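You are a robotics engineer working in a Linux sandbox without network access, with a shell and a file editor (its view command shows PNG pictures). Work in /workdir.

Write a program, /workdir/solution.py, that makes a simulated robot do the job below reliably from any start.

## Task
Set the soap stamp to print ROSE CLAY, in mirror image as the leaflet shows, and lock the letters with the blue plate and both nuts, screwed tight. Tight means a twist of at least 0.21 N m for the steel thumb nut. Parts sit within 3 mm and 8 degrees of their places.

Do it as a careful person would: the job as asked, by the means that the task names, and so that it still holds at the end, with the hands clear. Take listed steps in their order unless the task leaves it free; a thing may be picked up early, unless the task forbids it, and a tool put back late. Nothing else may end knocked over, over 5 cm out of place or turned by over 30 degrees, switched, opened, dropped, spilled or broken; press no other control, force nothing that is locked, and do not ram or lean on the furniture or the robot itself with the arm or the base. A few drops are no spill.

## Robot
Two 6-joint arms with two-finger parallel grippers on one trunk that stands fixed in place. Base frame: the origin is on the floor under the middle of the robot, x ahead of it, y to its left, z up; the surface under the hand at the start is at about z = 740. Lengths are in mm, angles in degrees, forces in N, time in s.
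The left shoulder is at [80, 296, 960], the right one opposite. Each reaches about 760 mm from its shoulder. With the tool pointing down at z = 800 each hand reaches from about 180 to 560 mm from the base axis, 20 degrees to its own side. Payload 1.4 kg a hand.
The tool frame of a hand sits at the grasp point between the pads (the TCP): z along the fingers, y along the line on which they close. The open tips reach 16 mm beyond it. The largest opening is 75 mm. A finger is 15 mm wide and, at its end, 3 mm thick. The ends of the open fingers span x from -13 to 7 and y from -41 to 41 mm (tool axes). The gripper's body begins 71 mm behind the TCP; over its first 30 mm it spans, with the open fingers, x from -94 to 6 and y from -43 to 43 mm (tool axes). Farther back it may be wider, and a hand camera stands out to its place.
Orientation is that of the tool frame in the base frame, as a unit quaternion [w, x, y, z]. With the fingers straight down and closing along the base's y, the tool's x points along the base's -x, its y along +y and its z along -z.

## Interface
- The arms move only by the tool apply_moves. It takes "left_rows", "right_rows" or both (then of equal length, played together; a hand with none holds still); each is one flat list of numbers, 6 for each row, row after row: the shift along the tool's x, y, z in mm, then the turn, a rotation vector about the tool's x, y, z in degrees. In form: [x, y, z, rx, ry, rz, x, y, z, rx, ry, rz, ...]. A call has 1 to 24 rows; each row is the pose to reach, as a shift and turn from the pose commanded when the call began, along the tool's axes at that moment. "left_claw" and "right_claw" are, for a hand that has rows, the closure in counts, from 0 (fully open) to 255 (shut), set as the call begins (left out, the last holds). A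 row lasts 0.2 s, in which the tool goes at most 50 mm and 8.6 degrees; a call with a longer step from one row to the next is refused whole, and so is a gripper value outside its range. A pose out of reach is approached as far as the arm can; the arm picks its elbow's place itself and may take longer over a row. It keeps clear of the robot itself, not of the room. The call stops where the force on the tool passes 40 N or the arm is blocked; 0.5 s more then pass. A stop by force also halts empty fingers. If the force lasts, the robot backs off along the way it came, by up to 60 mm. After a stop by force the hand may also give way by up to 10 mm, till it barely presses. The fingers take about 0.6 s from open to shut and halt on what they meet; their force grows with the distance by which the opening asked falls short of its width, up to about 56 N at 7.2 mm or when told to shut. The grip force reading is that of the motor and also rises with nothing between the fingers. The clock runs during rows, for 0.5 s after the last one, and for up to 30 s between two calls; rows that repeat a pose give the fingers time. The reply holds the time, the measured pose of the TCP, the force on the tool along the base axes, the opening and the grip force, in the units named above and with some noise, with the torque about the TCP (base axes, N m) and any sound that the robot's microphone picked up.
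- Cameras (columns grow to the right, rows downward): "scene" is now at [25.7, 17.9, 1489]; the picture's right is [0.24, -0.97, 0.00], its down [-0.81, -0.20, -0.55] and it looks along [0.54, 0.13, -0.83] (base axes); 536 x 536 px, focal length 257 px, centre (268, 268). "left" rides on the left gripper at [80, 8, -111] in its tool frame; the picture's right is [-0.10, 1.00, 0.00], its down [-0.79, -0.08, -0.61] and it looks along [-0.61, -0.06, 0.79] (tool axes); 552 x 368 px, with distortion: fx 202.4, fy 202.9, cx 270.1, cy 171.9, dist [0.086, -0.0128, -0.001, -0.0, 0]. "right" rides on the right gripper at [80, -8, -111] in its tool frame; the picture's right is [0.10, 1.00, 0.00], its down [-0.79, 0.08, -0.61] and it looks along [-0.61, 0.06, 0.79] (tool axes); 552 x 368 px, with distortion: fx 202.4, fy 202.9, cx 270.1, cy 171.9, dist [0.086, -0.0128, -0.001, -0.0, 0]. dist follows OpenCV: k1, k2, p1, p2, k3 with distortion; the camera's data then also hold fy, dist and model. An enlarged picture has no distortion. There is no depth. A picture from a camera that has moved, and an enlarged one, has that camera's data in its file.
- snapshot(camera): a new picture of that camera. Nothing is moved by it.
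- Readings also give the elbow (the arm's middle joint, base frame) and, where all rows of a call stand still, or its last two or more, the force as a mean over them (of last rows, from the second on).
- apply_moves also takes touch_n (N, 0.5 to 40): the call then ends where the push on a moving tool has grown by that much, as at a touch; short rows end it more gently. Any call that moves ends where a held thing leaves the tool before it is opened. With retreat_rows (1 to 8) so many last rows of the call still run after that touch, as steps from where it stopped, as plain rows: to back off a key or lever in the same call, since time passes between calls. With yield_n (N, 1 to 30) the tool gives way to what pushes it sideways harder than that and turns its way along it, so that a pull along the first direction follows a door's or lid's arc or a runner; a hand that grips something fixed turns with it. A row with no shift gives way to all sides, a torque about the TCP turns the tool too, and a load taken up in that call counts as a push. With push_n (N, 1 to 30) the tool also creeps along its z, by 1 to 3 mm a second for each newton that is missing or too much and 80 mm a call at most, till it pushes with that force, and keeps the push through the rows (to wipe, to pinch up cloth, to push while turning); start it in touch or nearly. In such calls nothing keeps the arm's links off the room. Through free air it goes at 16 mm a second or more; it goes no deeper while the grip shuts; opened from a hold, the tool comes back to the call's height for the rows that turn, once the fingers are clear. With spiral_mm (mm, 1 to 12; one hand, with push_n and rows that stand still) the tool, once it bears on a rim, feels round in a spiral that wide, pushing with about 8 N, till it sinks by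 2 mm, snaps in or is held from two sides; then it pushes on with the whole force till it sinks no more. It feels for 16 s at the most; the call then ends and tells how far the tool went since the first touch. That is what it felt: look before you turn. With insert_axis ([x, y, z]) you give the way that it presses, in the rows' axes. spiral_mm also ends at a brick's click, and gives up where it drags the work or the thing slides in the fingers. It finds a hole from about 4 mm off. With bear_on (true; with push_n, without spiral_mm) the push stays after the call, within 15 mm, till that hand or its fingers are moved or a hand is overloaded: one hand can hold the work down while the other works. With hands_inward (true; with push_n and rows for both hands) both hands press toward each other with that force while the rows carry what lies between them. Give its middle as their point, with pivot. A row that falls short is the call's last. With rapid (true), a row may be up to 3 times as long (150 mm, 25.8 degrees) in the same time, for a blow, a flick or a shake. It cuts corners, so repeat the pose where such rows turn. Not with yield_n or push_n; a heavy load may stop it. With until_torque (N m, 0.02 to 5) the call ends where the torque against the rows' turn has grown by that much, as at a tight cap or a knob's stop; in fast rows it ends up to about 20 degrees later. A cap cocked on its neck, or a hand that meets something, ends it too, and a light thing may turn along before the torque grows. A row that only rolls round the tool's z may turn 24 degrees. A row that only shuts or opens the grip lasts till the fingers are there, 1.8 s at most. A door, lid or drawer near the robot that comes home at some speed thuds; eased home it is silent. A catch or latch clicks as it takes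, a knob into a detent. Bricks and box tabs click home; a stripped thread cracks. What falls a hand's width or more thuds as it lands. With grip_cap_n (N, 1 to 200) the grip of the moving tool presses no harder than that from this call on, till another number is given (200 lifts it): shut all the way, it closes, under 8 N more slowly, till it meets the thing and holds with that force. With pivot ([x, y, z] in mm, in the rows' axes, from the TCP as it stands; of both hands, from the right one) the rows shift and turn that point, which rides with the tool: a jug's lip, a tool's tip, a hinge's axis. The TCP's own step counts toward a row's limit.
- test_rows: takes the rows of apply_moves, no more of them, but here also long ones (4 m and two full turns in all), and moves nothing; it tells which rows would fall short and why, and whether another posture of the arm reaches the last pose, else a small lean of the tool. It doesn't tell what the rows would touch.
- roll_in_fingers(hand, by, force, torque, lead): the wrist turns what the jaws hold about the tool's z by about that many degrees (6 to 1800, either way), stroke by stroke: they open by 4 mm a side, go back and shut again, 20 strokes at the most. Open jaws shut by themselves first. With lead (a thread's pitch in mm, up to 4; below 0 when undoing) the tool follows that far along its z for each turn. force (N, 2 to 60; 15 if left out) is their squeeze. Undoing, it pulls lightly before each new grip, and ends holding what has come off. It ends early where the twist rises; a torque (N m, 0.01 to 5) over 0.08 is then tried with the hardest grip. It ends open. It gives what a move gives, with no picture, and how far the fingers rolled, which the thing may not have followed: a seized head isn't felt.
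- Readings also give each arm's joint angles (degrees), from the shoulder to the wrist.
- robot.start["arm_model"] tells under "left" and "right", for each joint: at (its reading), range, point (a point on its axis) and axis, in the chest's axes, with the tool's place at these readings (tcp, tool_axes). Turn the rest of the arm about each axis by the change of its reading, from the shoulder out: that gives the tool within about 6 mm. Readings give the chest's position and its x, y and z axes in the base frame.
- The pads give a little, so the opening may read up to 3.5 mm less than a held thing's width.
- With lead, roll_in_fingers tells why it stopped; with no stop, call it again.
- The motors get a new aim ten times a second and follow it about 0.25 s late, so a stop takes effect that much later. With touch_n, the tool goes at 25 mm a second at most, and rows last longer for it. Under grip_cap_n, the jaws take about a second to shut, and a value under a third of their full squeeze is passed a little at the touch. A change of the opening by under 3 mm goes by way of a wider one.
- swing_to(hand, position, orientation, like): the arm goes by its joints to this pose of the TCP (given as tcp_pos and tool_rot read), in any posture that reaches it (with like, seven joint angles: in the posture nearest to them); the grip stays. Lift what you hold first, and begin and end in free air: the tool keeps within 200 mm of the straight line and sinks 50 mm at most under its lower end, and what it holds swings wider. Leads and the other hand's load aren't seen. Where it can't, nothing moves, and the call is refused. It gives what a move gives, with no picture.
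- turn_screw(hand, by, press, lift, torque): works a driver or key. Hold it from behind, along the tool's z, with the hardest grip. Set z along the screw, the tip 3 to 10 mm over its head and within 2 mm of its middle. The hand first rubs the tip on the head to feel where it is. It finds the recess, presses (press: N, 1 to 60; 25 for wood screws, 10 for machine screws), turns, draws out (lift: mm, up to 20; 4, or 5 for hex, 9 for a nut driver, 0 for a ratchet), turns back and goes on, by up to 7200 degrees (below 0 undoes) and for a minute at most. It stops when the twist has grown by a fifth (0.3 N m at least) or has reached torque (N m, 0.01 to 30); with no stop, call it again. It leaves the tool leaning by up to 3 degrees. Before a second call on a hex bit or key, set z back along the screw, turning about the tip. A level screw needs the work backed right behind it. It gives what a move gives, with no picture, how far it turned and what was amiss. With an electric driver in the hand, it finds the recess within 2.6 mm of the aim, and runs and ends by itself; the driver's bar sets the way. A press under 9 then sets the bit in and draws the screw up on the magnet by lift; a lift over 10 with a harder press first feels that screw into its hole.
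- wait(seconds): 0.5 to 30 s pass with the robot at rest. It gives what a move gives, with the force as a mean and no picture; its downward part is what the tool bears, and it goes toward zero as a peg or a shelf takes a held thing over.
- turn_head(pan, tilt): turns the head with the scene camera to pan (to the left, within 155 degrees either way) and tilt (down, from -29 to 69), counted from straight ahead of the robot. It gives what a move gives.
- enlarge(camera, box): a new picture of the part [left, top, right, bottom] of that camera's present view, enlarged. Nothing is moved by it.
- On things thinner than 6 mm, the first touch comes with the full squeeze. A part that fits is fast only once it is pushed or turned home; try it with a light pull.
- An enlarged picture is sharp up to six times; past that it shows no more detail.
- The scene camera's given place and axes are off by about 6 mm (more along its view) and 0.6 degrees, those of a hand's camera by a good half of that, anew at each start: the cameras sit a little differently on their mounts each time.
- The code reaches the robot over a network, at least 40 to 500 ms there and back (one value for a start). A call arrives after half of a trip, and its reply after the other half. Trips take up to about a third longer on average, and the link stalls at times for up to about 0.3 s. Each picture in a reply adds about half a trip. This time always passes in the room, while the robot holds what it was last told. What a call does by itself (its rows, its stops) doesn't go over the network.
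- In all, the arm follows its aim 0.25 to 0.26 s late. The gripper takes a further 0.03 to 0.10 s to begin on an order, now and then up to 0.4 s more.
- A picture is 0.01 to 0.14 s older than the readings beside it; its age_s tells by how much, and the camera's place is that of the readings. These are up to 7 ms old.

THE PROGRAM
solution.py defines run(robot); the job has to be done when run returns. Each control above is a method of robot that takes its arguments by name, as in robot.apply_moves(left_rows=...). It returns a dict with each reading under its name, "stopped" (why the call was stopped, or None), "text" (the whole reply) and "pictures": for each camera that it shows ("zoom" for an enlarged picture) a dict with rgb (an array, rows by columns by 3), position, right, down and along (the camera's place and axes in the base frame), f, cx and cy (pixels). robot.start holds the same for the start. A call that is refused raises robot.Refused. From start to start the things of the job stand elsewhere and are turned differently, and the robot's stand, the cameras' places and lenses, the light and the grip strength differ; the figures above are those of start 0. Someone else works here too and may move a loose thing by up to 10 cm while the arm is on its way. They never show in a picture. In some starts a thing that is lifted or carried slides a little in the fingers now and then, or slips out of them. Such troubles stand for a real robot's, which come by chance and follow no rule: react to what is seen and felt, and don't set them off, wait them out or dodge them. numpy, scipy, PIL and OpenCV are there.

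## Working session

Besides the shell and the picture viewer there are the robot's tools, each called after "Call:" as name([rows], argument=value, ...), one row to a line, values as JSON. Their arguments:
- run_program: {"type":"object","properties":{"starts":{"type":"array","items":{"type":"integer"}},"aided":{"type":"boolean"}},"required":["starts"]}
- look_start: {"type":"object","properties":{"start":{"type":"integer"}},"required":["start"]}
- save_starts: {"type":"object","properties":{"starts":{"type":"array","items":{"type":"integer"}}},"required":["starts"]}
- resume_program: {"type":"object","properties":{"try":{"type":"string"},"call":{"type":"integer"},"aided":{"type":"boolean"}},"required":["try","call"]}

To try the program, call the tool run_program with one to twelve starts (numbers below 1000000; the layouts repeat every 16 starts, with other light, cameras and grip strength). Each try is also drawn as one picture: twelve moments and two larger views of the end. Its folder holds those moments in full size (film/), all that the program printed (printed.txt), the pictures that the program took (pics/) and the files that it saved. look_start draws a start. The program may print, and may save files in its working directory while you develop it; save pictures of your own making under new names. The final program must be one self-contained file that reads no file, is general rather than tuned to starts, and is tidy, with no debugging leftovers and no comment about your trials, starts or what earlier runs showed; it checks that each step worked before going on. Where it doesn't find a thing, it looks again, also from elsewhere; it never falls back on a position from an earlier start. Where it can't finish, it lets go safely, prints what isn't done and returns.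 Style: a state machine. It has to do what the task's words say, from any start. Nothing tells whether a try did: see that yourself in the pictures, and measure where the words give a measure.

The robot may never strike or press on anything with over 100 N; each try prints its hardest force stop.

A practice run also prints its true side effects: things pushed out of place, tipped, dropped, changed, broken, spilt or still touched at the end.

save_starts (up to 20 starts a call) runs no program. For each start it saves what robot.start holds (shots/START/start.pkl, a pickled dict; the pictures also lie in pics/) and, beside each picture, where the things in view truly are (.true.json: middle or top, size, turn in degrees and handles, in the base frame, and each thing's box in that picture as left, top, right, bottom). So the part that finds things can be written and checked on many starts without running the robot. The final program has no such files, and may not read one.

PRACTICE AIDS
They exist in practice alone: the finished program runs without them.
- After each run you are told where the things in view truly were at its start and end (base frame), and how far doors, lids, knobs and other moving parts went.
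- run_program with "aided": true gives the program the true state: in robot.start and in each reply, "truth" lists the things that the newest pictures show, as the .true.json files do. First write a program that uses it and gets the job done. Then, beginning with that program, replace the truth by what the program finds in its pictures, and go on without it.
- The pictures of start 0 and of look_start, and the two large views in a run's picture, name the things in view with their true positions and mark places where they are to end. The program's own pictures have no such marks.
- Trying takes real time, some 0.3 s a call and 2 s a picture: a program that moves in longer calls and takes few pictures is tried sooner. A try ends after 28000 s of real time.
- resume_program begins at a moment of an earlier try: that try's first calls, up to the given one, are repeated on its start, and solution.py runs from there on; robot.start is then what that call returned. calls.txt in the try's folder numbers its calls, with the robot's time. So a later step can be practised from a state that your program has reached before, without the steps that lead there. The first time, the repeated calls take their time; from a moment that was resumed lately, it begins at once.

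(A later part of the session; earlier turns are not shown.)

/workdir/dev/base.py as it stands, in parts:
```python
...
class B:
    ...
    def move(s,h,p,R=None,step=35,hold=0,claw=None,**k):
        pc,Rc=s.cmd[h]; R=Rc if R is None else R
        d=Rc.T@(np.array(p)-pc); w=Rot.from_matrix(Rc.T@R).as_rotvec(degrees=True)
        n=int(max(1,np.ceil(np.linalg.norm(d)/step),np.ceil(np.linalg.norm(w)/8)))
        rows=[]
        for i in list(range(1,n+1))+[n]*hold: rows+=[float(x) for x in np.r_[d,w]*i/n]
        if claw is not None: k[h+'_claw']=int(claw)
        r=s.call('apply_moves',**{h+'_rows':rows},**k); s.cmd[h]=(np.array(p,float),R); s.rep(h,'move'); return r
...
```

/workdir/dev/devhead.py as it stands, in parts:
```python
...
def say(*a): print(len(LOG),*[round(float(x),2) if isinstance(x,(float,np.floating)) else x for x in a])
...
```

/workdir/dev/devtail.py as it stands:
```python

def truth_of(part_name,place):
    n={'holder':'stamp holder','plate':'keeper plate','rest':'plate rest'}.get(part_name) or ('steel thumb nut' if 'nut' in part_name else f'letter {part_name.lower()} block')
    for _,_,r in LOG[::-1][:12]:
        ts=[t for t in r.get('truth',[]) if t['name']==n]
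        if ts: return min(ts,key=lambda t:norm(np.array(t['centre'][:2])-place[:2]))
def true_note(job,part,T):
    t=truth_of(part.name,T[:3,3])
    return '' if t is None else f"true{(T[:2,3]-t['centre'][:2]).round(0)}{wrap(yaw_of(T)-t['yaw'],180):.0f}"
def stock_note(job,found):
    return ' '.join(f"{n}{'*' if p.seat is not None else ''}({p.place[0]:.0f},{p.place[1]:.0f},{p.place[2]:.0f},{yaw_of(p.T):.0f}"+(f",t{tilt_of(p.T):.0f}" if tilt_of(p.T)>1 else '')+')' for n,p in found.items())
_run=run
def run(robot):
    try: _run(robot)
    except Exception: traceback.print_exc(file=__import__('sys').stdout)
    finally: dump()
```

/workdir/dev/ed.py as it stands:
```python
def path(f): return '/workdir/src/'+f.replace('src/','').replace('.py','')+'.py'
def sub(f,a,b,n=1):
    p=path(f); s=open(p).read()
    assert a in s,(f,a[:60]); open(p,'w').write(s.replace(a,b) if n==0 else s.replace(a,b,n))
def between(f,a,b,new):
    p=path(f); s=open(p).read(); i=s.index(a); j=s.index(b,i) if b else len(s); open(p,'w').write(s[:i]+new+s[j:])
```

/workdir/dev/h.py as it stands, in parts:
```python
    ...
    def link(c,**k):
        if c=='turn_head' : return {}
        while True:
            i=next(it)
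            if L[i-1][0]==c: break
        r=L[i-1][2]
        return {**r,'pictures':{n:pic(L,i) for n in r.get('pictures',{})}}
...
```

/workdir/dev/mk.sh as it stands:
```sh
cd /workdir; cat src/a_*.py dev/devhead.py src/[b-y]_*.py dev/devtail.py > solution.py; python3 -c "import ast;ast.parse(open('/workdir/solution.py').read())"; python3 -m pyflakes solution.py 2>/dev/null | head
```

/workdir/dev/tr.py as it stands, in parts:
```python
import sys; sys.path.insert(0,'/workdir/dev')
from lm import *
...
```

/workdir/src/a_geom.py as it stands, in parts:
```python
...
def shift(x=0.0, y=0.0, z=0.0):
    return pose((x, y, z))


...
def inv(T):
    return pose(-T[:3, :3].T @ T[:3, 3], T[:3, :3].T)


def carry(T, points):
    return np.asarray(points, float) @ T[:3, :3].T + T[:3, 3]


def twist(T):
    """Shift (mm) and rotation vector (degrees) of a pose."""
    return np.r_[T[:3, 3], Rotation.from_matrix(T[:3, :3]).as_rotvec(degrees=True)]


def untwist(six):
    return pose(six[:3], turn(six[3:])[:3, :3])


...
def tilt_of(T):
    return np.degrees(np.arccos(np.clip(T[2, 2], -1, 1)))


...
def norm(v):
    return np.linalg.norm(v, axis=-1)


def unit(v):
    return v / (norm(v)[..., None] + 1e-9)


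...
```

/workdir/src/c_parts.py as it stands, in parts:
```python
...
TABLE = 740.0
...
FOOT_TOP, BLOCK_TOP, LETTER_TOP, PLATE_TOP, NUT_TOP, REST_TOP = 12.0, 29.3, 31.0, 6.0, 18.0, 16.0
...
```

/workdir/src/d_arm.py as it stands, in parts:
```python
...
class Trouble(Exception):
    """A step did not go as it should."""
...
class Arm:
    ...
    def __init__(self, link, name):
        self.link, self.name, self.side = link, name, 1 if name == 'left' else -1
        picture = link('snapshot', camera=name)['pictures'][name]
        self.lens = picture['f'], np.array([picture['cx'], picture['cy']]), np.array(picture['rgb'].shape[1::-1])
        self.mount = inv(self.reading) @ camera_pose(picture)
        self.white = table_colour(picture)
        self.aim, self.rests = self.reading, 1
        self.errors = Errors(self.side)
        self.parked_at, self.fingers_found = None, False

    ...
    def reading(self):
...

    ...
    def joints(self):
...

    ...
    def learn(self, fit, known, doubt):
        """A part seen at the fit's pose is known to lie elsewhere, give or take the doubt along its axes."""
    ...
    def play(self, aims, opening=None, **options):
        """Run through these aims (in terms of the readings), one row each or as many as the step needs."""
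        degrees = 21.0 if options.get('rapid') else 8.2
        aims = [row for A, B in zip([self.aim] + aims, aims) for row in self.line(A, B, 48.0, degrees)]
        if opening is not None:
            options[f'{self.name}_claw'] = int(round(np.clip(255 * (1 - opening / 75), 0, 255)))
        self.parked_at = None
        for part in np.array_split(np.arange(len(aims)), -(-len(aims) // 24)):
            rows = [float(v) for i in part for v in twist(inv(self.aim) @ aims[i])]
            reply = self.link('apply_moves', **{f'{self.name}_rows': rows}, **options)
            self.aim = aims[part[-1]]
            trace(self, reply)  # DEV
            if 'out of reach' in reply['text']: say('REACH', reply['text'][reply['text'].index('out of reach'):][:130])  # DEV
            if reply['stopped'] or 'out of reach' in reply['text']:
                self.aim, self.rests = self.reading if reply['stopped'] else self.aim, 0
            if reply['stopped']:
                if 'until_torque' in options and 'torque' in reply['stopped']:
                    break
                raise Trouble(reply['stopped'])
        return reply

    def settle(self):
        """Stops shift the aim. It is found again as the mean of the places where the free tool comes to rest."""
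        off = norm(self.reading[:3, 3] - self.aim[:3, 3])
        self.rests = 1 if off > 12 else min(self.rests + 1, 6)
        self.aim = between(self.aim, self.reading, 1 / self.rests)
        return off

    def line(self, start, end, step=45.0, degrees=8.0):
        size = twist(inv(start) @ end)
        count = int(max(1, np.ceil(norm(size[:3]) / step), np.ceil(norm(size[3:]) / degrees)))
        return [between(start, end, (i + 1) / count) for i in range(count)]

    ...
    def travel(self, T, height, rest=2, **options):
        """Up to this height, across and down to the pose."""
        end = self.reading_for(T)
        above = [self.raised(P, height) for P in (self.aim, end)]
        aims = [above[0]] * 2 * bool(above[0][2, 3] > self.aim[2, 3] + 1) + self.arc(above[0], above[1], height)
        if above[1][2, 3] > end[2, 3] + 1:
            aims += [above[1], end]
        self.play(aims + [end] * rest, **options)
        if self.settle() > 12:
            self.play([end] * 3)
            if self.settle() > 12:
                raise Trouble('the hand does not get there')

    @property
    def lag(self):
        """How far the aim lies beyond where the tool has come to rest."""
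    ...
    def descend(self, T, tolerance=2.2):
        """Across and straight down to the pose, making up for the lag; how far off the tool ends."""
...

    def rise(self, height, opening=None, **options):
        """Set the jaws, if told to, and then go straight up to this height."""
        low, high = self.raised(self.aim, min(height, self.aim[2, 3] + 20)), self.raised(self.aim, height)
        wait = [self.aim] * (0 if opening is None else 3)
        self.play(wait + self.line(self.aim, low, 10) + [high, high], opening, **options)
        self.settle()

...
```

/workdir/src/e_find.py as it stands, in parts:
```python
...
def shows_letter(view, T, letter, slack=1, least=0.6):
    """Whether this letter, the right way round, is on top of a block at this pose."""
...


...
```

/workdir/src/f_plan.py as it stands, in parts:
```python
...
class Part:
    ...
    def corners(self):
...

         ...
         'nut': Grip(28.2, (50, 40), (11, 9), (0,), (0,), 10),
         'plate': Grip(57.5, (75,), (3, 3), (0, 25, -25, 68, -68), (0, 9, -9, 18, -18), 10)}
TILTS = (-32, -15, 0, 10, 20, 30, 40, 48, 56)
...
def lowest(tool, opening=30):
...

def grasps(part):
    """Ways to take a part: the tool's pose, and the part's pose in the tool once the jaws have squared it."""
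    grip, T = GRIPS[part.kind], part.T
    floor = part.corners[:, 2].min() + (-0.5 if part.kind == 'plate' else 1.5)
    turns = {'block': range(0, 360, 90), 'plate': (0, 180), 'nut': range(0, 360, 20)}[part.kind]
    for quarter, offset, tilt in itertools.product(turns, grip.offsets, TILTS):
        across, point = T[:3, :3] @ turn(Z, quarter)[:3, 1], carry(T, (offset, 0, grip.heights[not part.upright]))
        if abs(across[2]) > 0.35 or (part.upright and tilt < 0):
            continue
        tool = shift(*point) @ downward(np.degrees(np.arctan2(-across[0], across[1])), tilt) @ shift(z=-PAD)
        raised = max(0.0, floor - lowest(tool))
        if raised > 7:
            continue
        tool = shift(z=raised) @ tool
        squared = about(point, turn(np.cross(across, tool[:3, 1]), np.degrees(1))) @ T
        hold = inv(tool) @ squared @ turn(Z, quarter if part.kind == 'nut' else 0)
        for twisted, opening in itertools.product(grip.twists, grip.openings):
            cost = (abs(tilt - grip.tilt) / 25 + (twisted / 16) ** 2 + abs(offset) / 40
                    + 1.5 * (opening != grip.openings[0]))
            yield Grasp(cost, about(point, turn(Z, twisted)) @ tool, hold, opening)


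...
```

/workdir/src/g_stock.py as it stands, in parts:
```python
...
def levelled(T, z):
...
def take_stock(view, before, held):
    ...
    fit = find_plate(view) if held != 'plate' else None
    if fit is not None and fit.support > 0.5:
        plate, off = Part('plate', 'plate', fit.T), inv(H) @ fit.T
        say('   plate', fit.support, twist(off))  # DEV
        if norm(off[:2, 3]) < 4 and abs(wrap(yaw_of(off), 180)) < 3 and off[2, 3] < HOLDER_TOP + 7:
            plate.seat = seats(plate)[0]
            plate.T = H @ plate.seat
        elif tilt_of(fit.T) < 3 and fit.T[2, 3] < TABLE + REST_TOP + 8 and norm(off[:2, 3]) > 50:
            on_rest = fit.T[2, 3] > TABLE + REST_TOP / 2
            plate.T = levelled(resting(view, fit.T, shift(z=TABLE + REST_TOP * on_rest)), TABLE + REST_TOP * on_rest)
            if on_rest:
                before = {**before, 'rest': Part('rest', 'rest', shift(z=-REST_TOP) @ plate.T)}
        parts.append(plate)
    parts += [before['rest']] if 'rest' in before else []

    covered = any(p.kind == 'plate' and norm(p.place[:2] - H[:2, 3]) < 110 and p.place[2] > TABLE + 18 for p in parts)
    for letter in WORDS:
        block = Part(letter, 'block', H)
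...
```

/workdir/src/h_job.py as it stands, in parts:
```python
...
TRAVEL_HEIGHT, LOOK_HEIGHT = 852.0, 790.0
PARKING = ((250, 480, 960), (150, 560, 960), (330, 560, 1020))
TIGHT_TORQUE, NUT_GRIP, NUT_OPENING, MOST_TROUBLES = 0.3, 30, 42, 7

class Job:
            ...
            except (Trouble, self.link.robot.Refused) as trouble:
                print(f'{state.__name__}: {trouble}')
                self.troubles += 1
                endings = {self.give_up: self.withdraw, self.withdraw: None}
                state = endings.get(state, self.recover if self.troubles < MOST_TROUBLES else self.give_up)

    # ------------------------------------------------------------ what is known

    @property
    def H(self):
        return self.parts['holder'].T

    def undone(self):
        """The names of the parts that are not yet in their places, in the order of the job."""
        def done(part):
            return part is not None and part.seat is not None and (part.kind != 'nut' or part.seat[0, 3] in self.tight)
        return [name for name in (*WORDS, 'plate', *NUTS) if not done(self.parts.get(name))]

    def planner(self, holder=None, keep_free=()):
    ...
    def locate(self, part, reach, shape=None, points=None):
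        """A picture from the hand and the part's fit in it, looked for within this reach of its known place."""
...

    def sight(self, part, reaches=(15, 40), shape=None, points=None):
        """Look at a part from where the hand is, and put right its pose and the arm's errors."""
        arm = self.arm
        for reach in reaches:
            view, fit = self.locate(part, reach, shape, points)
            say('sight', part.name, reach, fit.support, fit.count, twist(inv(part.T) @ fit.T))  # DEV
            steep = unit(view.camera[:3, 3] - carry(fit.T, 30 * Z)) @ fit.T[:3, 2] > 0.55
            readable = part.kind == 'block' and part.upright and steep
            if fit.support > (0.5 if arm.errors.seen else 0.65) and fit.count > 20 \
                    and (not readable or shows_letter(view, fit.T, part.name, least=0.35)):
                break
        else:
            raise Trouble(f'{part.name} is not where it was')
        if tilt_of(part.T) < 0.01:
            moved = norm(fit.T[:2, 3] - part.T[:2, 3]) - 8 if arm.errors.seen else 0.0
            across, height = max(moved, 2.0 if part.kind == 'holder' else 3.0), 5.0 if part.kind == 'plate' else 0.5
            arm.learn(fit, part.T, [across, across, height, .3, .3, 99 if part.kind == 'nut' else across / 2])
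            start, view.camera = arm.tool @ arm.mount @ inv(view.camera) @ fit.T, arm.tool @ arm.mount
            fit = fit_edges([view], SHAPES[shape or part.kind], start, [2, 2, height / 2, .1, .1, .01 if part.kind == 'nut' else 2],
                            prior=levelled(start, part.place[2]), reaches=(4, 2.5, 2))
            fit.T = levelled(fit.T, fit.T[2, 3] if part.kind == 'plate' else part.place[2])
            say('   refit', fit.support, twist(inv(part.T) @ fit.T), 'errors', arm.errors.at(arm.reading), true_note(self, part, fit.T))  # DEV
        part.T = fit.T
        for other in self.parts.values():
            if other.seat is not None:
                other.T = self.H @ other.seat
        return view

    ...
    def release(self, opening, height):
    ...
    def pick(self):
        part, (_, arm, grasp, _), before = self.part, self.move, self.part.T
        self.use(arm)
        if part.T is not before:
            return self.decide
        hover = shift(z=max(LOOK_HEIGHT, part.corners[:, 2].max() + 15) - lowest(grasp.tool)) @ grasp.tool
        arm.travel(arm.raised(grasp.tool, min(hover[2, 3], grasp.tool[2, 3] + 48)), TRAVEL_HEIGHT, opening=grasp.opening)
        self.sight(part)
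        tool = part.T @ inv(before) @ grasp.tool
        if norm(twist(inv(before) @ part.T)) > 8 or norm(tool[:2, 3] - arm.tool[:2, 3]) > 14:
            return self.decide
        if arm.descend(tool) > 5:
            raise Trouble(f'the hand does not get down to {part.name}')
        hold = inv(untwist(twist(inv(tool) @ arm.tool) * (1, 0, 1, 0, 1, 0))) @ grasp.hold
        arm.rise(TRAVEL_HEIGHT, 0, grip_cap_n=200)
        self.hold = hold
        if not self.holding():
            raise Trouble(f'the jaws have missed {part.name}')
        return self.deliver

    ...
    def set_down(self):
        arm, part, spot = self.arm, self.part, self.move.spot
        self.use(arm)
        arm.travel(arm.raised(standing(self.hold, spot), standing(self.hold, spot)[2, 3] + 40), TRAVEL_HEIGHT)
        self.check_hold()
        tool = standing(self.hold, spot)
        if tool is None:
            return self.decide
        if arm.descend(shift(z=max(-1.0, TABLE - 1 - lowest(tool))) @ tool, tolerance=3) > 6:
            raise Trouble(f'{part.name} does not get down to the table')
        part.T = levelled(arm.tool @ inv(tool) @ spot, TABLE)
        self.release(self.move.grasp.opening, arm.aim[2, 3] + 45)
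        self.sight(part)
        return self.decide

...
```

```bash
cd /workdir && cat > /tmp/e2.py <<'E'
import sys; sys.path.insert(0,'/workdir/dev')
from ed import *
sub('d_arm',"self.aim, self.rests = self.reading, 1","self.aim, self.trust = self.reading, 3.0")
between('d_arm',"            if reply['stopped'] or 'out of reach'","            if reply['stopped']:\n                if 'until","""            if reply['stopped'] or 'out of reach' in reply['text']:
                self.aim, self.trust = self.reading if reply['stopped'] else self.aim, 0.0
""")
between('d_arm',"    def settle(self):","    def line(self, start",'''    def settle(self):
        """A stop shifts the aim. It is found again as the mean of the places where the free tool comes to rest,
        of which those with the arm stretched out count less."""
        weight = 1.0 if self.joints[2] > 70 else 0.15
        self.trust += weight
        self.aim = between(self.aim, self.reading, weight / self.trust)

''')
between('d_arm',"        if self.settle() > 12:","\n    @property\n    def lag","""        self.settle()
        if norm(self.reading[:3, 3] - end[:3, 3]) > 20:
            self.play([end] * 3)
        if norm(self.reading[:3, 3] - end[:3, 3]) > 20:
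            self.trust = 0.0
            raise Trouble('the hand does not get there')
""")
sub('h_job',"PARKING = ((250, 480, 960), (150, 560, 960), (330, 560, 1020))","PARKING = ((250, 480, 960), (150, 560, 960))")
between('h_job',"    def sight(self, part","        if tilt_of(part.T) < 0.01:",'''    def glimpse(self, part, reaches, shape, points):
        """The first picture in which the part is found, and its fit there."""
        for reach in reaches:
            view, fit = self.locate(part, reach, shape, points)
            say('sight', part.name, reach, fit.support, fit.count, twist(inv(part.T) @ fit.T))  # DEV
            steep = unit(view.camera[:3, 3] - carry(fit.T, 30 * Z)) @ fit.T[:3, 2] > 0.55
            readable = part.kind == 'block' and part.upright and steep
            if fit.support > (0.5 if self.arm.errors.seen else 0.65) and fit.count > 20 \\
                    and (not readable or shows_letter(view, fit.T, part.name, least=0.35)):
                return view, fit
        return None, None

    def sight(self, part, reaches=(15, 40), shape=None, points=None):
        """Look at a part from where the hand is, and put right its pose and the arm's errors.
        What is seen amiss is looked at again, since the hand or the part may still be moving."""
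        arm, expected = self.arm, part.place
        for allowed in (8, 2, 2, 3):
            view, fit = self.glimpse(part, reaches, shape, points)
            place = np.zeros(3) if fit is None else fit.T[:3, 3]
            if norm(place - expected) < allowed:
                break
            expected = place
            self.link('wait', seconds=1.0)
        if fit is None:
            raise Trouble(f'{part.name} is not where it was')
''')
sub('h_job',"""            across, height = max(moved, 2.0 if part.kind == 'holder' else 3.0), 5.0 if part.kind == 'plate' else 0.5
            arm.learn(fit, part.T, [across, across, height, .3,""","""            across = max(moved, 2.0 if part.kind == 'holder' else 3.0)
            arm.learn(fit, part.T, [across, across, .5, .3,""")
sub('h_job',"[2, 2, height / 2, .1, .1,","[2, 2, .25, .1, .1,")
sub('h_job',"levelled(fit.T, fit.T[2, 3] if part.kind == 'plate' else part.place[2])","levelled(fit.T, part.place[2])")
sub('g_stock',"""            on_rest = fit.T[2, 3] > TABLE + REST_TOP / 2
""","""            by_rest = 'rest' not in before or norm(before['rest'].place[:2] - fit.T[:2, 3]) < 25
            on_rest = by_rest and fit.T[2, 3] > TABLE + 3
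""")
sub('f_plan',"    floor = part.corners[:, 2].min() + (-0.5 if part.kind == 'plate' else 1.5)\n","""    floor = part.corners[:, 2].min() + 1.5
    if part.kind == 'plate':
        floor = max(floor - 4.5, TABLE - 1)
""")
sub('f_plan',"(75,), (3, 3),","(75,), (2, 2),")
between('h_job',"        if arm.descend(shift(z=max(-1.0","        self.release(self.move.grasp.opening",'''        if arm.descend(shift(z=2) @ tool, tolerance=4) > 12:
            raise Trouble(f'{part.name} does not get down to the table')
        arm.touch_down()
        say('TOUCH', twist(inv(tool) @ arm.tool))  # DEV
        part.T = levelled(arm.tool @ inv(tool) @ spot, TABLE)
''')
sub('d_arm',"""    def rise(self,""",'''    def touch_down(self):
        """Sink until the tool bears on something, as it shows by staying behind."""
        for _ in range(3):
            high = self.reading
            self.play([shift(z=-down) @ self.aim for down in (3, 6, 9, 9)])
            if self.reading[2, 3] > self.aim[2, 3] + 5 and self.reading[2, 3] > high[2, 3] - 5:
                break

    def rise(self,''')
sub('h_job',"""        hold = inv(untwist(twist(inv(tool)""","""        if lowest(tool) < TABLE + 1:
            arm.touch_down()
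        hold = inv(untwist(twist(inv(tool)""")
sub('h_job',"0.3, 30, 42, 7","0.3, 30, 42, 10")
E
python3 /tmp/e2.py && sh dev/mk.sh && sed -n '/def pick/,/def deliver/p' src/h_job.py
```

```text
    def pick(self):
        part, (_, arm, grasp, _), before = self.part, self.move, self.part.T
        self.use(arm)
        if part.T is not before:
            return self.decide
        hover = shift(z=max(LOOK_HEIGHT, part.corners[:, 2].max() + 15) - lowest(grasp.tool)) @ grasp.tool
        arm.travel(arm.raised(grasp.tool, min(hover[2, 3], grasp.tool[2, 3] + 48)), TRAVEL_HEIGHT, opening=grasp.opening)
        self.sight(part)
        tool = part.T @ inv(before) @ grasp.tool
        if norm(twist(inv(before) @ part.T)) > 8 or norm(tool[:2, 3] - arm.tool[:2, 3]) > 14:
            return self.decide
        if arm.descend(tool) > 5:
            raise Trouble(f'the hand does not get down to {part.name}')
        if lowest(tool) < TABLE + 1:
            arm.touch_down()
        hold = inv(untwist(twist(inv(tool) @ arm.tool) * (1, 0, 1, 0, 1, 0))) @ grasp.hold
        arm.rise(TRAVEL_HEIGHT, 0, grip_cap_n=200)
        self.hold = hold
        if not self.holding():
            raise Trouble(f'the jaws have missed {part.name}')
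        return self.deliver

    def deliver(self):
```

```bash
cd /workdir && python3 - <<'E'
import sys; sys.path.insert(0,'/workdir/dev')
from ed import *
sub('h_job',"""        if arm.descend(tool) > 5:
            raise Trouble(f'the hand""","""        if arm.descend(tool) > 7:
            raise Trouble(f'the hand""")
E
sh dev/mk.sh
```

```text
(no output)
```

Call:
run_program(starts=[17,18,19,20,22,23,24,25,27,28,29,31], aided=true)

```text
start 17: the program ran to its end; ended at 904 s after 480 calls; force stops 0; side effects: none; picture: runs/023_start17/film.png
truly, at the start (base frame, mm): stamp holder middle [360.0, 149.0, 759.0], turned 162.0 degrees; letter r block middle [666.0, 161.0, 755.0], turned -1.0 degrees; letter o block middle [571.0, 173.0, 755.0], turned 37.0 degrees; letter s block middle [533.0, 85.0, 755.0], turned -53.0 degrees; letter c block middle [491.0, 158.0, 755.0], turned -85.0 degrees; letter l block middle [618.0, 52.0, 755.0], turned -103.0 degrees; letter a block middle [491.0, 21.0, 755.0], turned -171.0 degrees; letter y block middle [591.0, 131.0, 755.0], turned -169.0 degrees; keeper plate middle [489.0, -146.0, 759.0], turned -113.0 degrees; steel thumb nut middle [626.0, 10.0, 749.0], turned -102.0 degrees; steel thumb nut middle [645.0, -84.0, 749.0], turned 116.0 degrees; letter k block middle [468.0, 345.0, 755.0], turned -90.0 degrees; letter t block middle [598.0, 345.0, 755.0], turned -90.0 degrees; plate rest middle [489.0, -146.0, 748.0], turned -113.0 degrees
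truly, at the end (base frame, mm): stamp holder middle [360.0, 149.0, 759.0], turned 162.0 degrees; letter r block middle [328.0, 142.0, 766.0], turned 162.0 degrees; letter o block middle [346.0, 136.0, 766.0], turned -18.0 degrees; letter c block middle [338.0, 174.0, 766.0], turned 162.0 degrees; letter a block middle [374.0, 162.0, 766.0], turned 162.0 degrees; letter y block middle [392.0, 156.0, 766.0], turned 162.0 degrees; keeper plate middle [361.0, 149.0, 766.0], turned 162.0 degrees; steel thumb nut middle [429.0, 126.0, 778.0], turned -52.0 degrees; steel thumb nut middle [292.0, 171.0, 778.0], turned -20.0 degrees; letter k block middle [468.0, 345.0, 755.0], turned -90.0 degrees; letter t block middle [598.0, 345.0, 755.0], turned -90.0 degrees

start 18: the program ran to its end; ended at 835 s after 424 calls; force stops 0; side effects: none; picture: runs/023_start18/film.png
truly, at the start (base frame, mm): stamp holder middle [526.0, 64.0, 759.0], turned -93.0 degrees; letter r block middle [501.0, -113.0, 755.0], turned -176.0 degrees; letter o block middle [610.0, 44.0, 755.0], turned -92.0 degrees; letter s block middle [426.0, -123.0, 755.0], turned 165.0 degrees; letter e block middle [437.0, -73.0, 755.0], turned 57.0 degrees; letter c block middle [508.0, 219.0, 755.0], turned 13.0 degrees; letter l block middle [407.0, 39.0, 755.0], turned 172.0 degrees; letter a block middle [559.0, 338.0, 755.0], turned 99.0 degrees; letter y block middle [727.0, 289.0, 755.0], turned -134.0 degrees; keeper plate middle [581.0, -210.0, 759.0], turned -105.0 degrees; steel thumb nut middle [621.0, -29.0, 749.0], turned -97.0 degrees; steel thumb nut middle [471.0, -316.0, 749.0], turned -90.0 degrees; letter k block middle [468.0, 295.0, 755.0], turned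 -90.0 degrees; plate rest middle [581.0, -210.0, 748.0], turned -105.0 degrees; letter t block middle [598.0, 295.0, 755.0], turned -90.0 degrees
truly, at the end (base frame, mm): stamp holder middle [404.0, 146.0, 759.0], turned -49.0 degrees; letter r block middle [435.0, 135.0, 766.0], turned -49.0 degrees; letter s block middle [410.0, 164.0, 766.0], turned 132.0 degrees; letter e block middle [398.0, 178.0, 766.0], turned -48.0 degrees; letter l block middle [397.0, 127.0, 766.0], turned -49.0 degrees; letter a block middle [385.0, 142.0, 766.0], turned -49.0 degrees; letter y block middle [372.0, 156.0, 766.0], turned -49.0 degrees; keeper plate middle [403.0, 146.0, 766.0], turned -49.0 degrees; steel thumb nut middle [451.0, 92.0, 778.0], turned -71.0 degrees; steel thumb nut middle [356.0, 200.0, 778.0], turned -34.0 degrees; letter k block middle [468.0, 295.0, 755.0], turned -90.0 degrees; letter t block middle [598.0, 295.0, 755.0], turned -90.0 degrees

start 19: the program ran to its end; ended at 737 s after 344 calls; force stops 1, the hardest at 40 N; side effects: none; picture: runs/023_start19/film.png
truly, at the start (base frame, mm): stamp holder middle [543.0, 150.0, 759.0], turned -90.0 degrees; letter r block middle [466.0, 125.0, 755.0], turned -125.0 degrees; letter o block middle [615.0, 119.0, 755.0], turned -65.0 degrees; letter s block middle [423.0, 96.0, 755.0], turned -116.0 degrees; letter e block middle [657.0, 13.0, 755.0], turned -168.0 degrees; letter c block middle [633.0, 244.0, 755.0], turned 59.0 degrees; letter l block middle [399.0, 254.0, 755.0], turned -115.0 degrees; letter a block middle [476.0, 304.0, 755.0], turned 122.0 degrees; letter y block middle [539.0, 25.0, 755.0], turned 170.0 degrees; keeper plate middle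 [459.0, -72.0, 759.0], turned -82.0 degrees; steel thumb nut middle [418.0, 177.0, 749.0], turned -19.0 degrees; steel thumb nut middle [686.0, 108.0, 749.0], turned 127.0 degrees; plate rest middle [459.0, -72.0, 748.0], turned -82.0 degrees; letter k block middle [468.0, 395.0, 755.0], turned -90.0 degrees; letter t block middle [598.0, 395.0, 755.0], turned -90.0 degrees
truly, at the end (base frame, mm): stamp holder middle [511.0, 241.0, 759.0], turned -74.0 degrees; letter r block middle [535.0, 218.0, 766.0], turned -75.0 degrees; letter o block middle [530.0, 236.0, 766.0], turned -73.0 degrees; letter s block middle [524.0, 255.0, 766.0], turned 106.0 degrees; letter c block middle [502.0, 209.0, 766.0], turned -74.0 degrees; letter l block middle [497.0, 227.0, 766.0], turned -73.0 degrees; letter a block middle [492.0, 245.0, 766.0], turned -74.0 degrees; letter y block middle [487.0, 263.0, 766.0], turned -73.0 degrees; keeper plate middle [511.0, 241.0, 766.0], turned -74.0 degrees; steel thumb nut middle [491.0, 310.0, 778.0], turned 58.0 degrees; steel thumb nut middle [531.0, 172.0, 778.0], turned 169.0 degrees; letter k block middle [468.0, 395.0, 755.0], turned -90.0 degrees; letter t block middle [598.0, 395.0, 755.0], turned -90.0 degrees

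start 20: the program ran to its end; ended at 756 s after 390 calls; force stops 1, the hardest at 40 N; side effects: none; picture: runs/023_start20/film.png
truly, at the start (base frame, mm): stamp holder middle [609.0, 48.0, 759.0], turned 173.0 degrees; letter r block middle [348.0, 292.0, 755.0], turned 11.0 degrees; letter o block middle [386.0, 223.0, 755.0], turned 2.0 degrees; letter s block middle [608.0, 126.0, 755.0], turned -8.0 degrees; letter e block middle [522.0, 457.0, 755.0], turned -36.0 degrees; letter c block middle [518.0, 376.0, 755.0], turned -13.0 degrees; letter l block middle [548.0, 147.0, 755.0], turned -33.0 degrees; letter a block middle [480.0, 109.0, 755.0], turned -168.0 degrees; letter y block middle [588.0, -72.0, 755.0], turned -170.0 degrees; keeper plate middle [488.0, -161.0, 759.0], turned -119.0 degrees; steel thumb nut middle [468.0, 17.0, 749.0], turned -13.0 degrees; steel thumb nut middle [444.0, 167.0, 749.0], turned 138.0 degrees; plate rest middle [488.0, -161.0, 748.0], turned -119.0 degrees; letter k block middle [468.0, 345.0, 755.0], turned -90.0 degrees; letter t block middle [598.0, 345.0, 755.0], turned -90.0 degrees
truly, at the end (base frame, mm): stamp holder middle [370.0, -30.0, 759.0], turned -165.0 degrees; letter r block middle [347.0, -54.0, 766.0], turned -165.0 degrees; letter o block middle [366.0, -49.0, 766.0], turned 15.0 degrees; letter s block middle [384.0, -44.0, 766.0], turned 15.0 degrees; letter e block middle [402.0, -40.0, 766.0], turned -165.0 degrees; letter c block middle [339.0, -21.0, 766.0], turned -165.0 degrees; letter l block middle [357.0, -16.0, 766.0], turned -165.0 degrees; letter a block middle [375.0, -11.0, 766.0], turned -166.0 degrees; letter y block middle [394.0,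 -7.0, 766.0], turned -165.0 degrees; keeper plate middle [371.0, -30.0, 766.0], turned -165.0 degrees; steel thumb nut middle [440.0, -12.0, 778.0], turned 24.0 degrees; steel thumb nut middle [301.0, -49.0, 778.0], turned 156.0 degrees; letter k block middle [468.0, 345.0, 755.0], turned -90.0 degrees; letter t block middle [598.0, 345.0, 755.0], turned -90.0 degrees

start 22: the program ran to its end; ended at 148 s after 126 calls; force stops 0; side effects: none; picture: runs/023_start22/film.png
truly, at the start (base frame, mm): stamp holder middle [533.0, 189.0, 759.0], turned -11.0 degrees; letter r block middle [391.0, 192.0, 755.0], turned 89.0 degrees; letter o block middle [572.0, 310.0, 755.0], turned -31.0 degrees; letter s block middle [650.0, -152.0, 755.0], turned 83.0 degrees; letter e block middle [383.0, 294.0, 755.0], turned -24.0 degrees; letter c block middle [305.0, 174.0, 755.0], turned -34.0 degrees; letter l block middle [328.0, 36.0, 755.0], turned 116.0 degrees; letter a block middle [618.0, 427.0, 755.0], turned 11.0 degrees; letter y block middle [405.0, -9.0, 755.0], turned -105.0 degrees; keeper plate middle [561.0, -52.0, 759.0], turned -101.0 degrees; steel thumb nut middle [470.0, 61.0, 749.0], turned -101.0 degrees; steel thumb nut middle [354.0, -54.0, 749.0], turned 87.0 degrees; letter k block middle [468.0, 345.0, 755.0], turned -90.0 degrees; plate rest middle [561.0, -52.0, 748.0], turned -101.0 degrees; letter t block middle [598.0, 345.0, 755.0], turned -90.0 degrees
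truly, at the end (base frame, mm): stamp holder middle [462.0, 205.0, 759.0], turned -12.0 degrees; letter r block middle [493.0, 216.0, 766.0], turned -11.0 degrees; letter o block middle [617.0, 259.0, 747.0], turned 120.0 degrees; letter s block middle [650.0, -152.0, 755.0], turned 83.0 degrees; letter e block middle [383.0, 294.0, 755.0], turned -24.0 degrees; letter c block middle [305.0, 174.0, 755.0], turned -34.0 degrees; letter l block middle [328.0, 36.0, 755.0], turned 116.0 degrees; letter a block middle [618.0, 427.0, 755.0], turned 11.0 degrees; letter y block middle [405.0, -9.0, 755.0], turned -105.0 degrees; keeper plate middle [561.0, -52.0, 759.0], turned -101.0 degrees; steel thumb nut middle [470.0, 61.0, 749.0], turned -101.0 degrees; steel thumb nut middle [354.0, -54.0, 749.0], turned 87.0 degrees; letter k block middle [468.0, 345.0, 755.0], turned -90.0 degrees; letter t block middle [598.0, 345.0, 755.0], turned -90.0 degrees

start 23: the program ran to its end; ended at 671 s after 326 calls; force stops 0; side effects: none; picture: runs/023_start23/film.png
truly, at the start (base frame, mm): stamp holder middle [289.0, 150.0, 759.0], turned 88.0 degrees; letter r block middle [628.0, 168.0, 755.0], turned -140.0 degrees; letter o block middle [380.0, -25.0, 755.0], turned 119.0 degrees; letter s block middle [648.0, -16.0, 755.0], turned -3.0 degrees; letter e block middle [491.0, 10.0, 755.0], turned 107.0 degrees; letter c block middle [545.0, 438.0, 755.0], turned -2.0 degrees; letter l block middle [561.0, -31.0, 755.0], turned -136.0 degrees; letter a block middle [435.0, 203.0, 755.0], turned 149.0 degrees; letter y block middle [578.0, 32.0, 755.0], turned -9.0 degrees; keeper plate middle [481.0, -127.0, 759.0], turned -72.0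 degrees; steel thumb nut middle [481.0, 180.0, 749.0], turned -28.0 degrees; steel thumb nut middle [538.0, 142.0, 749.0], turned 102.0 degrees; plate rest middle [481.0, -127.0, 748.0], turned -72.0 degrees; letter k block middle [468.0, 345.0, 755.0], turned -90.0 degrees; letter t block middle [598.0, 345.0, 755.0], turned -90.0 degrees
truly, at the end (base frame, mm): stamp holder middle [289.0, 149.0, 759.0], turned 89.0 degrees; letter r block middle [273.0, 179.0, 766.0], turned 88.0 degrees; letter o block middle [272.0, 160.0, 766.0], turned 88.0 degrees; letter s block middle [272.0, 141.0, 766.0], turned 89.0 degrees; letter e block middle [271.0, 122.0, 766.0], turned 89.0 degrees; letter c block middle [307.0, 178.0, 766.0], turned 89.0 degrees; letter l block middle [306.0, 159.0, 766.0], turned 88.0 degrees; letter a block middle [306.0, 139.0, 766.0], turned 89.0 degrees; letter y block middle [305.0, 120.0, 766.0], turned 89.0 degrees; keeper plate middle [290.0, 149.0, 766.0], turned -91.0 degrees; steel thumb nut middle [287.0, 77.0, 778.0], turned 3.0 degrees; steel thumb nut middle [291.0, 221.0, 778.0], turned 158.0 degrees; letter k block middle [468.0, 345.0, 755.0], turned -90.0 degrees; letter t block middle [598.0, 345.0, 755.0], turned -90.0 degrees

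start 24: the program ran to its end; ended at 776 s after 360 calls; force stops 0; side effects: none; picture: runs/023_start24/film.png
truly, at the start (base frame, mm): stamp holder middle [449.0, -121.0, 759.0], turned 65.0 degrees; letter r block middle [697.0, 307.0, 755.0], turned -123.0 degrees; letter o block middle [439.0, 163.0, 755.0], turned 97.0 degrees; letter s block middle [472.0, 119.0, 755.0], turned -125.0 degrees; letter e block middle [607.0, 195.0, 755.0], turned -69.0 degrees; letter c block middle [537.0, 305.0, 755.0], turned 166.0 degrees; letter l block middle [348.0, 35.0, 755.0], turned 44.0 degrees; letter a block middle [550.0, 123.0, 755.0], turned 121.0 degrees; letter y block middle [596.0, 139.0, 755.0], turned -145.0 degrees; keeper plate middle [581.0, -199.0, 759.0], turned -92.0 degrees; steel thumb nut middle [485.0, -343.0, 749.0], turned 54.0 degrees; steel thumb nut middle [562.0, -61.0, 749.0], turned -42.0 degrees; plate rest middle [581.0, -199.0, 748.0], turned -92.0 degrees; letter k block middle [468.0, 295.0, 755.0], turned -90.0 degrees; letter t block middle [598.0, 295.0, 755.0], turned -90.0 degrees
truly, at the end (base frame, mm): stamp holder middle [449.0, -121.0, 759.0], turned 65.0 degrees; letter r block middle [446.0, -87.0, 766.0], turned 65.0 degrees; letter o block middle [438.0, -104.0, 766.0], turned 65.0 degrees; letter s block middle [430.0, -122.0, 766.0], turned -115.0 degrees; letter e block middle [421.0, -139.0, 766.0], turned 65.0 degrees; letter c block middle [476.0, -102.0, 766.0], turned 65.0 degrees; letter l block middle [468.0, -119.0, 766.0], turned 65.0 degrees; letter a block middle [460.0, -136.0, 766.0], turned 65.0 degrees; letter y block middle [452.0, -154.0, 766.0], turned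 65.0 degrees; keeper plate middle [449.0, -121.0, 766.0], turned -115.0 degrees; steel thumb nut middle [418.0, -186.0, 778.0], turned 147.0 degrees; steel thumb nut middle [480.0, -55.0, 778.0], turned 45.0 degrees; letter k block middle [468.0, 295.0, 755.0], turned -90.0 degrees; letter t block middle [598.0, 295.0, 755.0], turned -90.0 degrees

start 25: the program ran to its end; ended at 764 s after 434 calls; force stops 0; side effects: none; picture: runs/023_start25/film.png
truly, at the start (base frame, mm): stamp holder middle [528.0, 111.0, 759.0], turned 2.0 degrees; letter r block middle [653.0, 47.0, 755.0], turned -123.0 degrees; letter o block middle [608.0, -31.0, 755.0], turned -89.0 degrees; letter s block middle [637.0, -65.0, 755.0], turned -167.0 degrees; letter e block middle [416.0, 187.0, 755.0], turned -172.0 degrees; letter c block middle [523.0, 292.0, 755.0], turned 49.0 degrees; letter l block middle [393.0, 111.0, 755.0], turned -77.0 degrees; letter a block middle [545.0, 346.0, 755.0], turned 40.0 degrees; letter y block middle [340.0, 121.0, 755.0], turned 78.0 degrees; keeper plate middle [514.0, -127.0, 759.0], turned -117.0 degrees; steel thumb nut middle [346.0, 45.0, 749.0], turned 118.0 degrees; steel thumb nut middle [466.0, 11.0, 749.0], turned -145.0 degrees; plate rest middle [514.0, -127.0, 748.0], turned -117.0 degrees; letter k block middle [468.0, 345.0, 755.0], turned -90.0 degrees; letter t block middle [598.0, 345.0, 755.0], turned -90.0 degrees
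truly, at the end (base frame, mm): stamp holder middle [429.0, 175.0, 759.0], turned -20.0 degrees; letter r block middle [462.0, 182.0, 766.0], turned -20.0 degrees; letter e block middle [408.0, 201.0, 766.0], turned -20.0 degrees; letter c block middle [450.0, 150.0, 766.0], turned -20.0 degrees; letter l block middle [432.0, 156.0, 766.0], turned -20.0 degrees; letter y block middle [397.0, 169.0, 766.0], turned -20.0 degrees; keeper plate middle [429.0, 175.0, 766.0], turned -20.0 degrees; steel thumb nut middle [497.0, 151.0, 778.0], turned 177.0 degrees; steel thumb nut middle [362.0, 199.0, 778.0], turned 4.0 degrees; letter k block middle [468.0, 345.0, 755.0], turned -90.0 degrees; letter t block middle [598.0, 345.0, 755.0], turned -90.0 degrees

start 27: the program ran to its end; ended at 846 s after 369 calls; force stops 0; side effects: none; picture: runs/023_start27/film.png
truly, at the start (base frame, mm): stamp holder middle [503.0, 94.0, 759.0], turned -4.0 degrees; letter r block middle [523.0, 290.0, 755.0], turned -42.0 degrees; letter o block middle [679.0, -45.0, 755.0], turned -86.0 degrees; letter s block middle [414.0, -91.0, 755.0], turned -96.0 degrees; letter e block middle [473.0, -54.0, 755.0], turned -167.0 degrees; letter c block middle [683.0, 3.0, 755.0], turned -57.0 degrees; letter l block middle [356.0, 183.0, 755.0], turned -41.0 degrees; letter a block middle [492.0, -9.0, 755.0], turned -135.0 degrees; letter y block middle [512.0, -57.0, 755.0], turned 56.0 degrees; keeper plate middle [600.0, -216.0, 759.0], turned -75.0 degrees; steel thumb nut middle [602.0, -39.0, 749.0], turned -62.0 degrees; steel thumb nut middle [471.0, -266.0, 749.0], turned -24.0 degrees; letter k block middle [468.0, 245.0, 755.0], turned -90.0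 degrees; letter t block middle [598.0, 245.0, 755.0], turned -90.0 degrees; plate rest middle [600.0, -216.0, 748.0], turned -75.0 degrees
truly, at the end (base frame, mm): stamp holder middle [415.0, 79.0, 759.0], turned 1.0 degrees; letter r block middle [443.0, 97.0, 766.0], turned 1.0 degrees; letter o block middle [424.0, 96.0, 766.0], turned -179.0 degrees; letter s block middle [405.0, 96.0, 766.0], turned -179.0 degrees; letter e block middle [386.0, 96.0, 766.0], turned 1.0 degrees; letter c block middle [444.0, 63.0, 766.0], turned 1.0 degrees; letter l block middle [425.0, 62.0, 766.0], turned 1.0 degrees; letter a block middle [406.0, 62.0, 766.0], turned 1.0 degrees; letter y block middle [387.0, 62.0, 766.0], turned 1.0 degrees; keeper plate middle [415.0, 78.0, 766.0], turned 1.0 degrees; steel thumb nut middle [487.0, 81.0, 778.0], turned 8.0 degrees; steel thumb nut middle [343.0, 78.0, 778.0], turned 104.0 degrees; letter k block middle [468.0, 245.0, 755.0], turned -90.0 degrees

start 28: the program ran to its end; ended at 357 s after 238 calls; force stops 0; side effects: none; picture: runs/023_start28/film.png
truly, at the start (base frame, mm): stamp holder middle [519.0, 52.0, 759.0], turned 80.0 degrees; letter r block middle [394.0, 76.0, 755.0], turned -117.0 degrees; letter o block middle [678.0, -18.0, 755.0], turned 57.0 degrees; letter s block middle [510.0, -201.0, 755.0], turned 171.0 degrees; letter e block middle [626.0, 95.0, 755.0], turned 109.0 degrees; letter c block middle [525.0, 190.0, 755.0], turned -75.0 degrees; letter l block middle [689.0, 54.0, 755.0], turned -106.0 degrees; letter a block middle [458.0, -169.0, 755.0], turned -18.0 degrees; letter y block middle [379.0, -85.0, 755.0], turned 65.0 degrees; keeper plate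 middle [584.0, -177.0, 759.0], turned -80.0 degrees; steel thumb nut middle [444.0, -333.0, 749.0], turned -178.0 degrees; steel thumb nut middle [461.0, -113.0, 749.0], turned -172.0 degrees; letter k block middle [468.0, 245.0, 755.0], turned -90.0 degrees; plate rest middle [584.0, -177.0, 748.0], turned -80.0 degrees; letter t block middle [598.0, 245.0, 755.0], turned -90.0 degrees
truly, at the end (base frame, mm): stamp holder middle [347.0, -28.0, 759.0], turned 27.0 degrees; letter r block middle [365.0, 0.0, 766.0], turned 27.0 degrees; letter o block middle [347.0, -9.0, 766.0], turned 27.0 degrees; letter s block middle [330.0, -17.0, 766.0], turned -153.0 degrees; letter e block middle [314.0, -25.0, 766.0], turned 26.0 degrees; letter c block middle [380.0, -30.0, 766.0], turned 27.0 degrees; letter l block middle [346.0, -48.0, 766.0], turned 27.0 degrees; letter a block middle [458.0, -169.0, 755.0], turned -18.0 degrees; letter y block middle [354.0, -206.0, 755.0], turned 0.0 degrees; keeper plate middle [584.0, -177.0, 759.0], turned -80.0 degrees; steel thumb nut middle [444.0, -333.0, 749.0], turned -178.0 degrees; steel thumb nut middle [461.0, -113.0, 749.0], turned -172.0 degrees; letter k block middle [468.0, 245.0, 755.0], turned -90.0 degrees

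start 29: the program ran to its end; ended at 443 s after 276 calls; force stops 0; side effects: none; picture: runs/023_start29/film.png
truly, at the start (base frame, mm): stamp holder middle [322.0, -101.0, 759.0], turned 172.0 degrees; letter r block middle [445.0, 101.0, 755.0], turned 21.0 degrees; letter o block middle [645.0, 74.0, 755.0], turned 29.0 degrees; letter s block middle [467.0, 64.0, 755.0], turned 108.0 degrees; letter e block middle [606.0, 276.0, 755.0], turned 150.0 degrees; letter c block middle [492.0, 118.0, 755.0], turned -103.0 degrees; letter l block middle [537.0, 247.0, 755.0], turned 65.0 degrees; letter a block middle [562.0, 377.0, 755.0], turned -145.0 degrees; letter y block middle [711.0, 352.0, 755.0], turned 60.0 degrees; keeper plate middle [573.0, 10.0, 759.0], turned -82.0 degrees; steel thumb nut middle [416.0, 45.0, 749.0], turned -140.0 degrees; steel thumb nut middle [467.0, 209.0, 749.0], turned 11.0 degrees; letter k block middle [468.0, 345.0, 755.0], turned -90.0 degrees; plate rest middle [573.0, 10.0, 748.0], turned -82.0 degrees; letter t block middle [598.0, 345.0, 755.0], turned -90.0 degrees
truly, at the end (base frame, mm): stamp holder middle [322.0, -101.0, 759.0], turned 172.0 degrees; letter r block middle [291.0, -113.0, 766.0], turned 172.0 degrees; letter o block middle [310.0, -116.0, 766.0], turned -8.0 degrees; letter s block middle [329.0, -119.0, 766.0], turned 171.0 degrees; letter e block middle [348.0, -122.0, 766.0], turned 172.0 degrees; letter c block middle [296.0, -80.0, 766.0], turned 173.0 degrees; letter l block middle [315.0, -83.0, 766.0], turned 172.0 degrees; letter a block middle [334.0, -85.0, 766.0], turned 171.0 degrees; letter y block middle [711.0, 352.0, 755.0], turned 60.0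 degrees; keeper plate middle [573.0, 10.0, 759.0], turned -82.0 degrees; steel thumb nut middle [416.0, 45.0, 749.0], turned -140.0 degrees; steel thumb nut middle [467.0, 209.0, 749.0], turned 11.0 degrees; letter k block middle [468.0, 345.0, 755.0], turned -90.0 degrees; letter t block middle [598.0, 345.0, 755.0], turned -90.0 degrees

start 31: the program ran to its end; ended at 805 s after 388 calls; force stops 0; side effects: none; picture: runs/023_start31/film.png
truly, at the start (base frame, mm): stamp holder middle [544.0, 126.0, 759.0], turned -137.0 degrees; letter r block middle [678.0, 205.0, 755.0], turned -44.0 degrees; letter o block middle [577.0, 254.0, 755.0], turned 29.0 degrees; letter s block middle [692.0, 114.0, 755.0], turned -27.0 degrees; letter e block middle [425.0, 371.0, 755.0], turned 116.0 degrees; letter c block middle [701.0, 469.0, 755.0], turned -67.0 degrees; letter l block middle [444.0, 316.0, 755.0], turned -84.0 degrees; letter a block middle [423.0, 204.0, 755.0], turned -117.0 degrees; letter y block middle [404.0, 471.0, 755.0], turned 80.0 degrees; keeper plate middle [598.0, -98.0, 759.0], turned -110.0 degrees; steel thumb nut middle [340.0, -44.0, 749.0], turned 87.0 degrees; steel thumb nut middle [400.0, 24.0, 749.0], turned 157.0 degrees; plate rest middle [598.0, -98.0, 748.0], turned -110.0 degrees; letter k block middle [468.0, 395.0, 755.0], turned -90.0 degrees
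truly, at the end (base frame, mm): stamp holder middle [381.0, 60.0, 759.0], turned -163.0 degrees; letter r block middle [358.0, 36.0, 766.0], turned -163.0 degrees; letter o block middle [377.0, 42.0, 766.0], turned 17.0 degrees; letter s block middle [395.0, 47.0, 766.0], turned 17.0 degrees; letter e block middle [413.0, 53.0, 766.0], turned -163.0 degrees; letter c block middle [348.0, 68.0, 766.0], turned -163.0 degrees; letter a block middle [384.0, 79.0, 766.0], turned -163.0 degrees; letter y block middle [403.0, 85.0, 766.0], turned -163.0 degrees; keeper plate middle [381.0, 61.0, 766.0], turned -163.0 degrees; steel thumb nut middle [312.0, 39.0, 778.0], turned -144.0 degrees; steel thumb nut middle [450.0, 82.0, 778.0], turned 114.0 degrees; letter k block middle [468.0, 395.0, 755.0], turned -90.0 degrees; letter t block middle [598.0, 395.0, 755.0], turned -90.0 degrees
```

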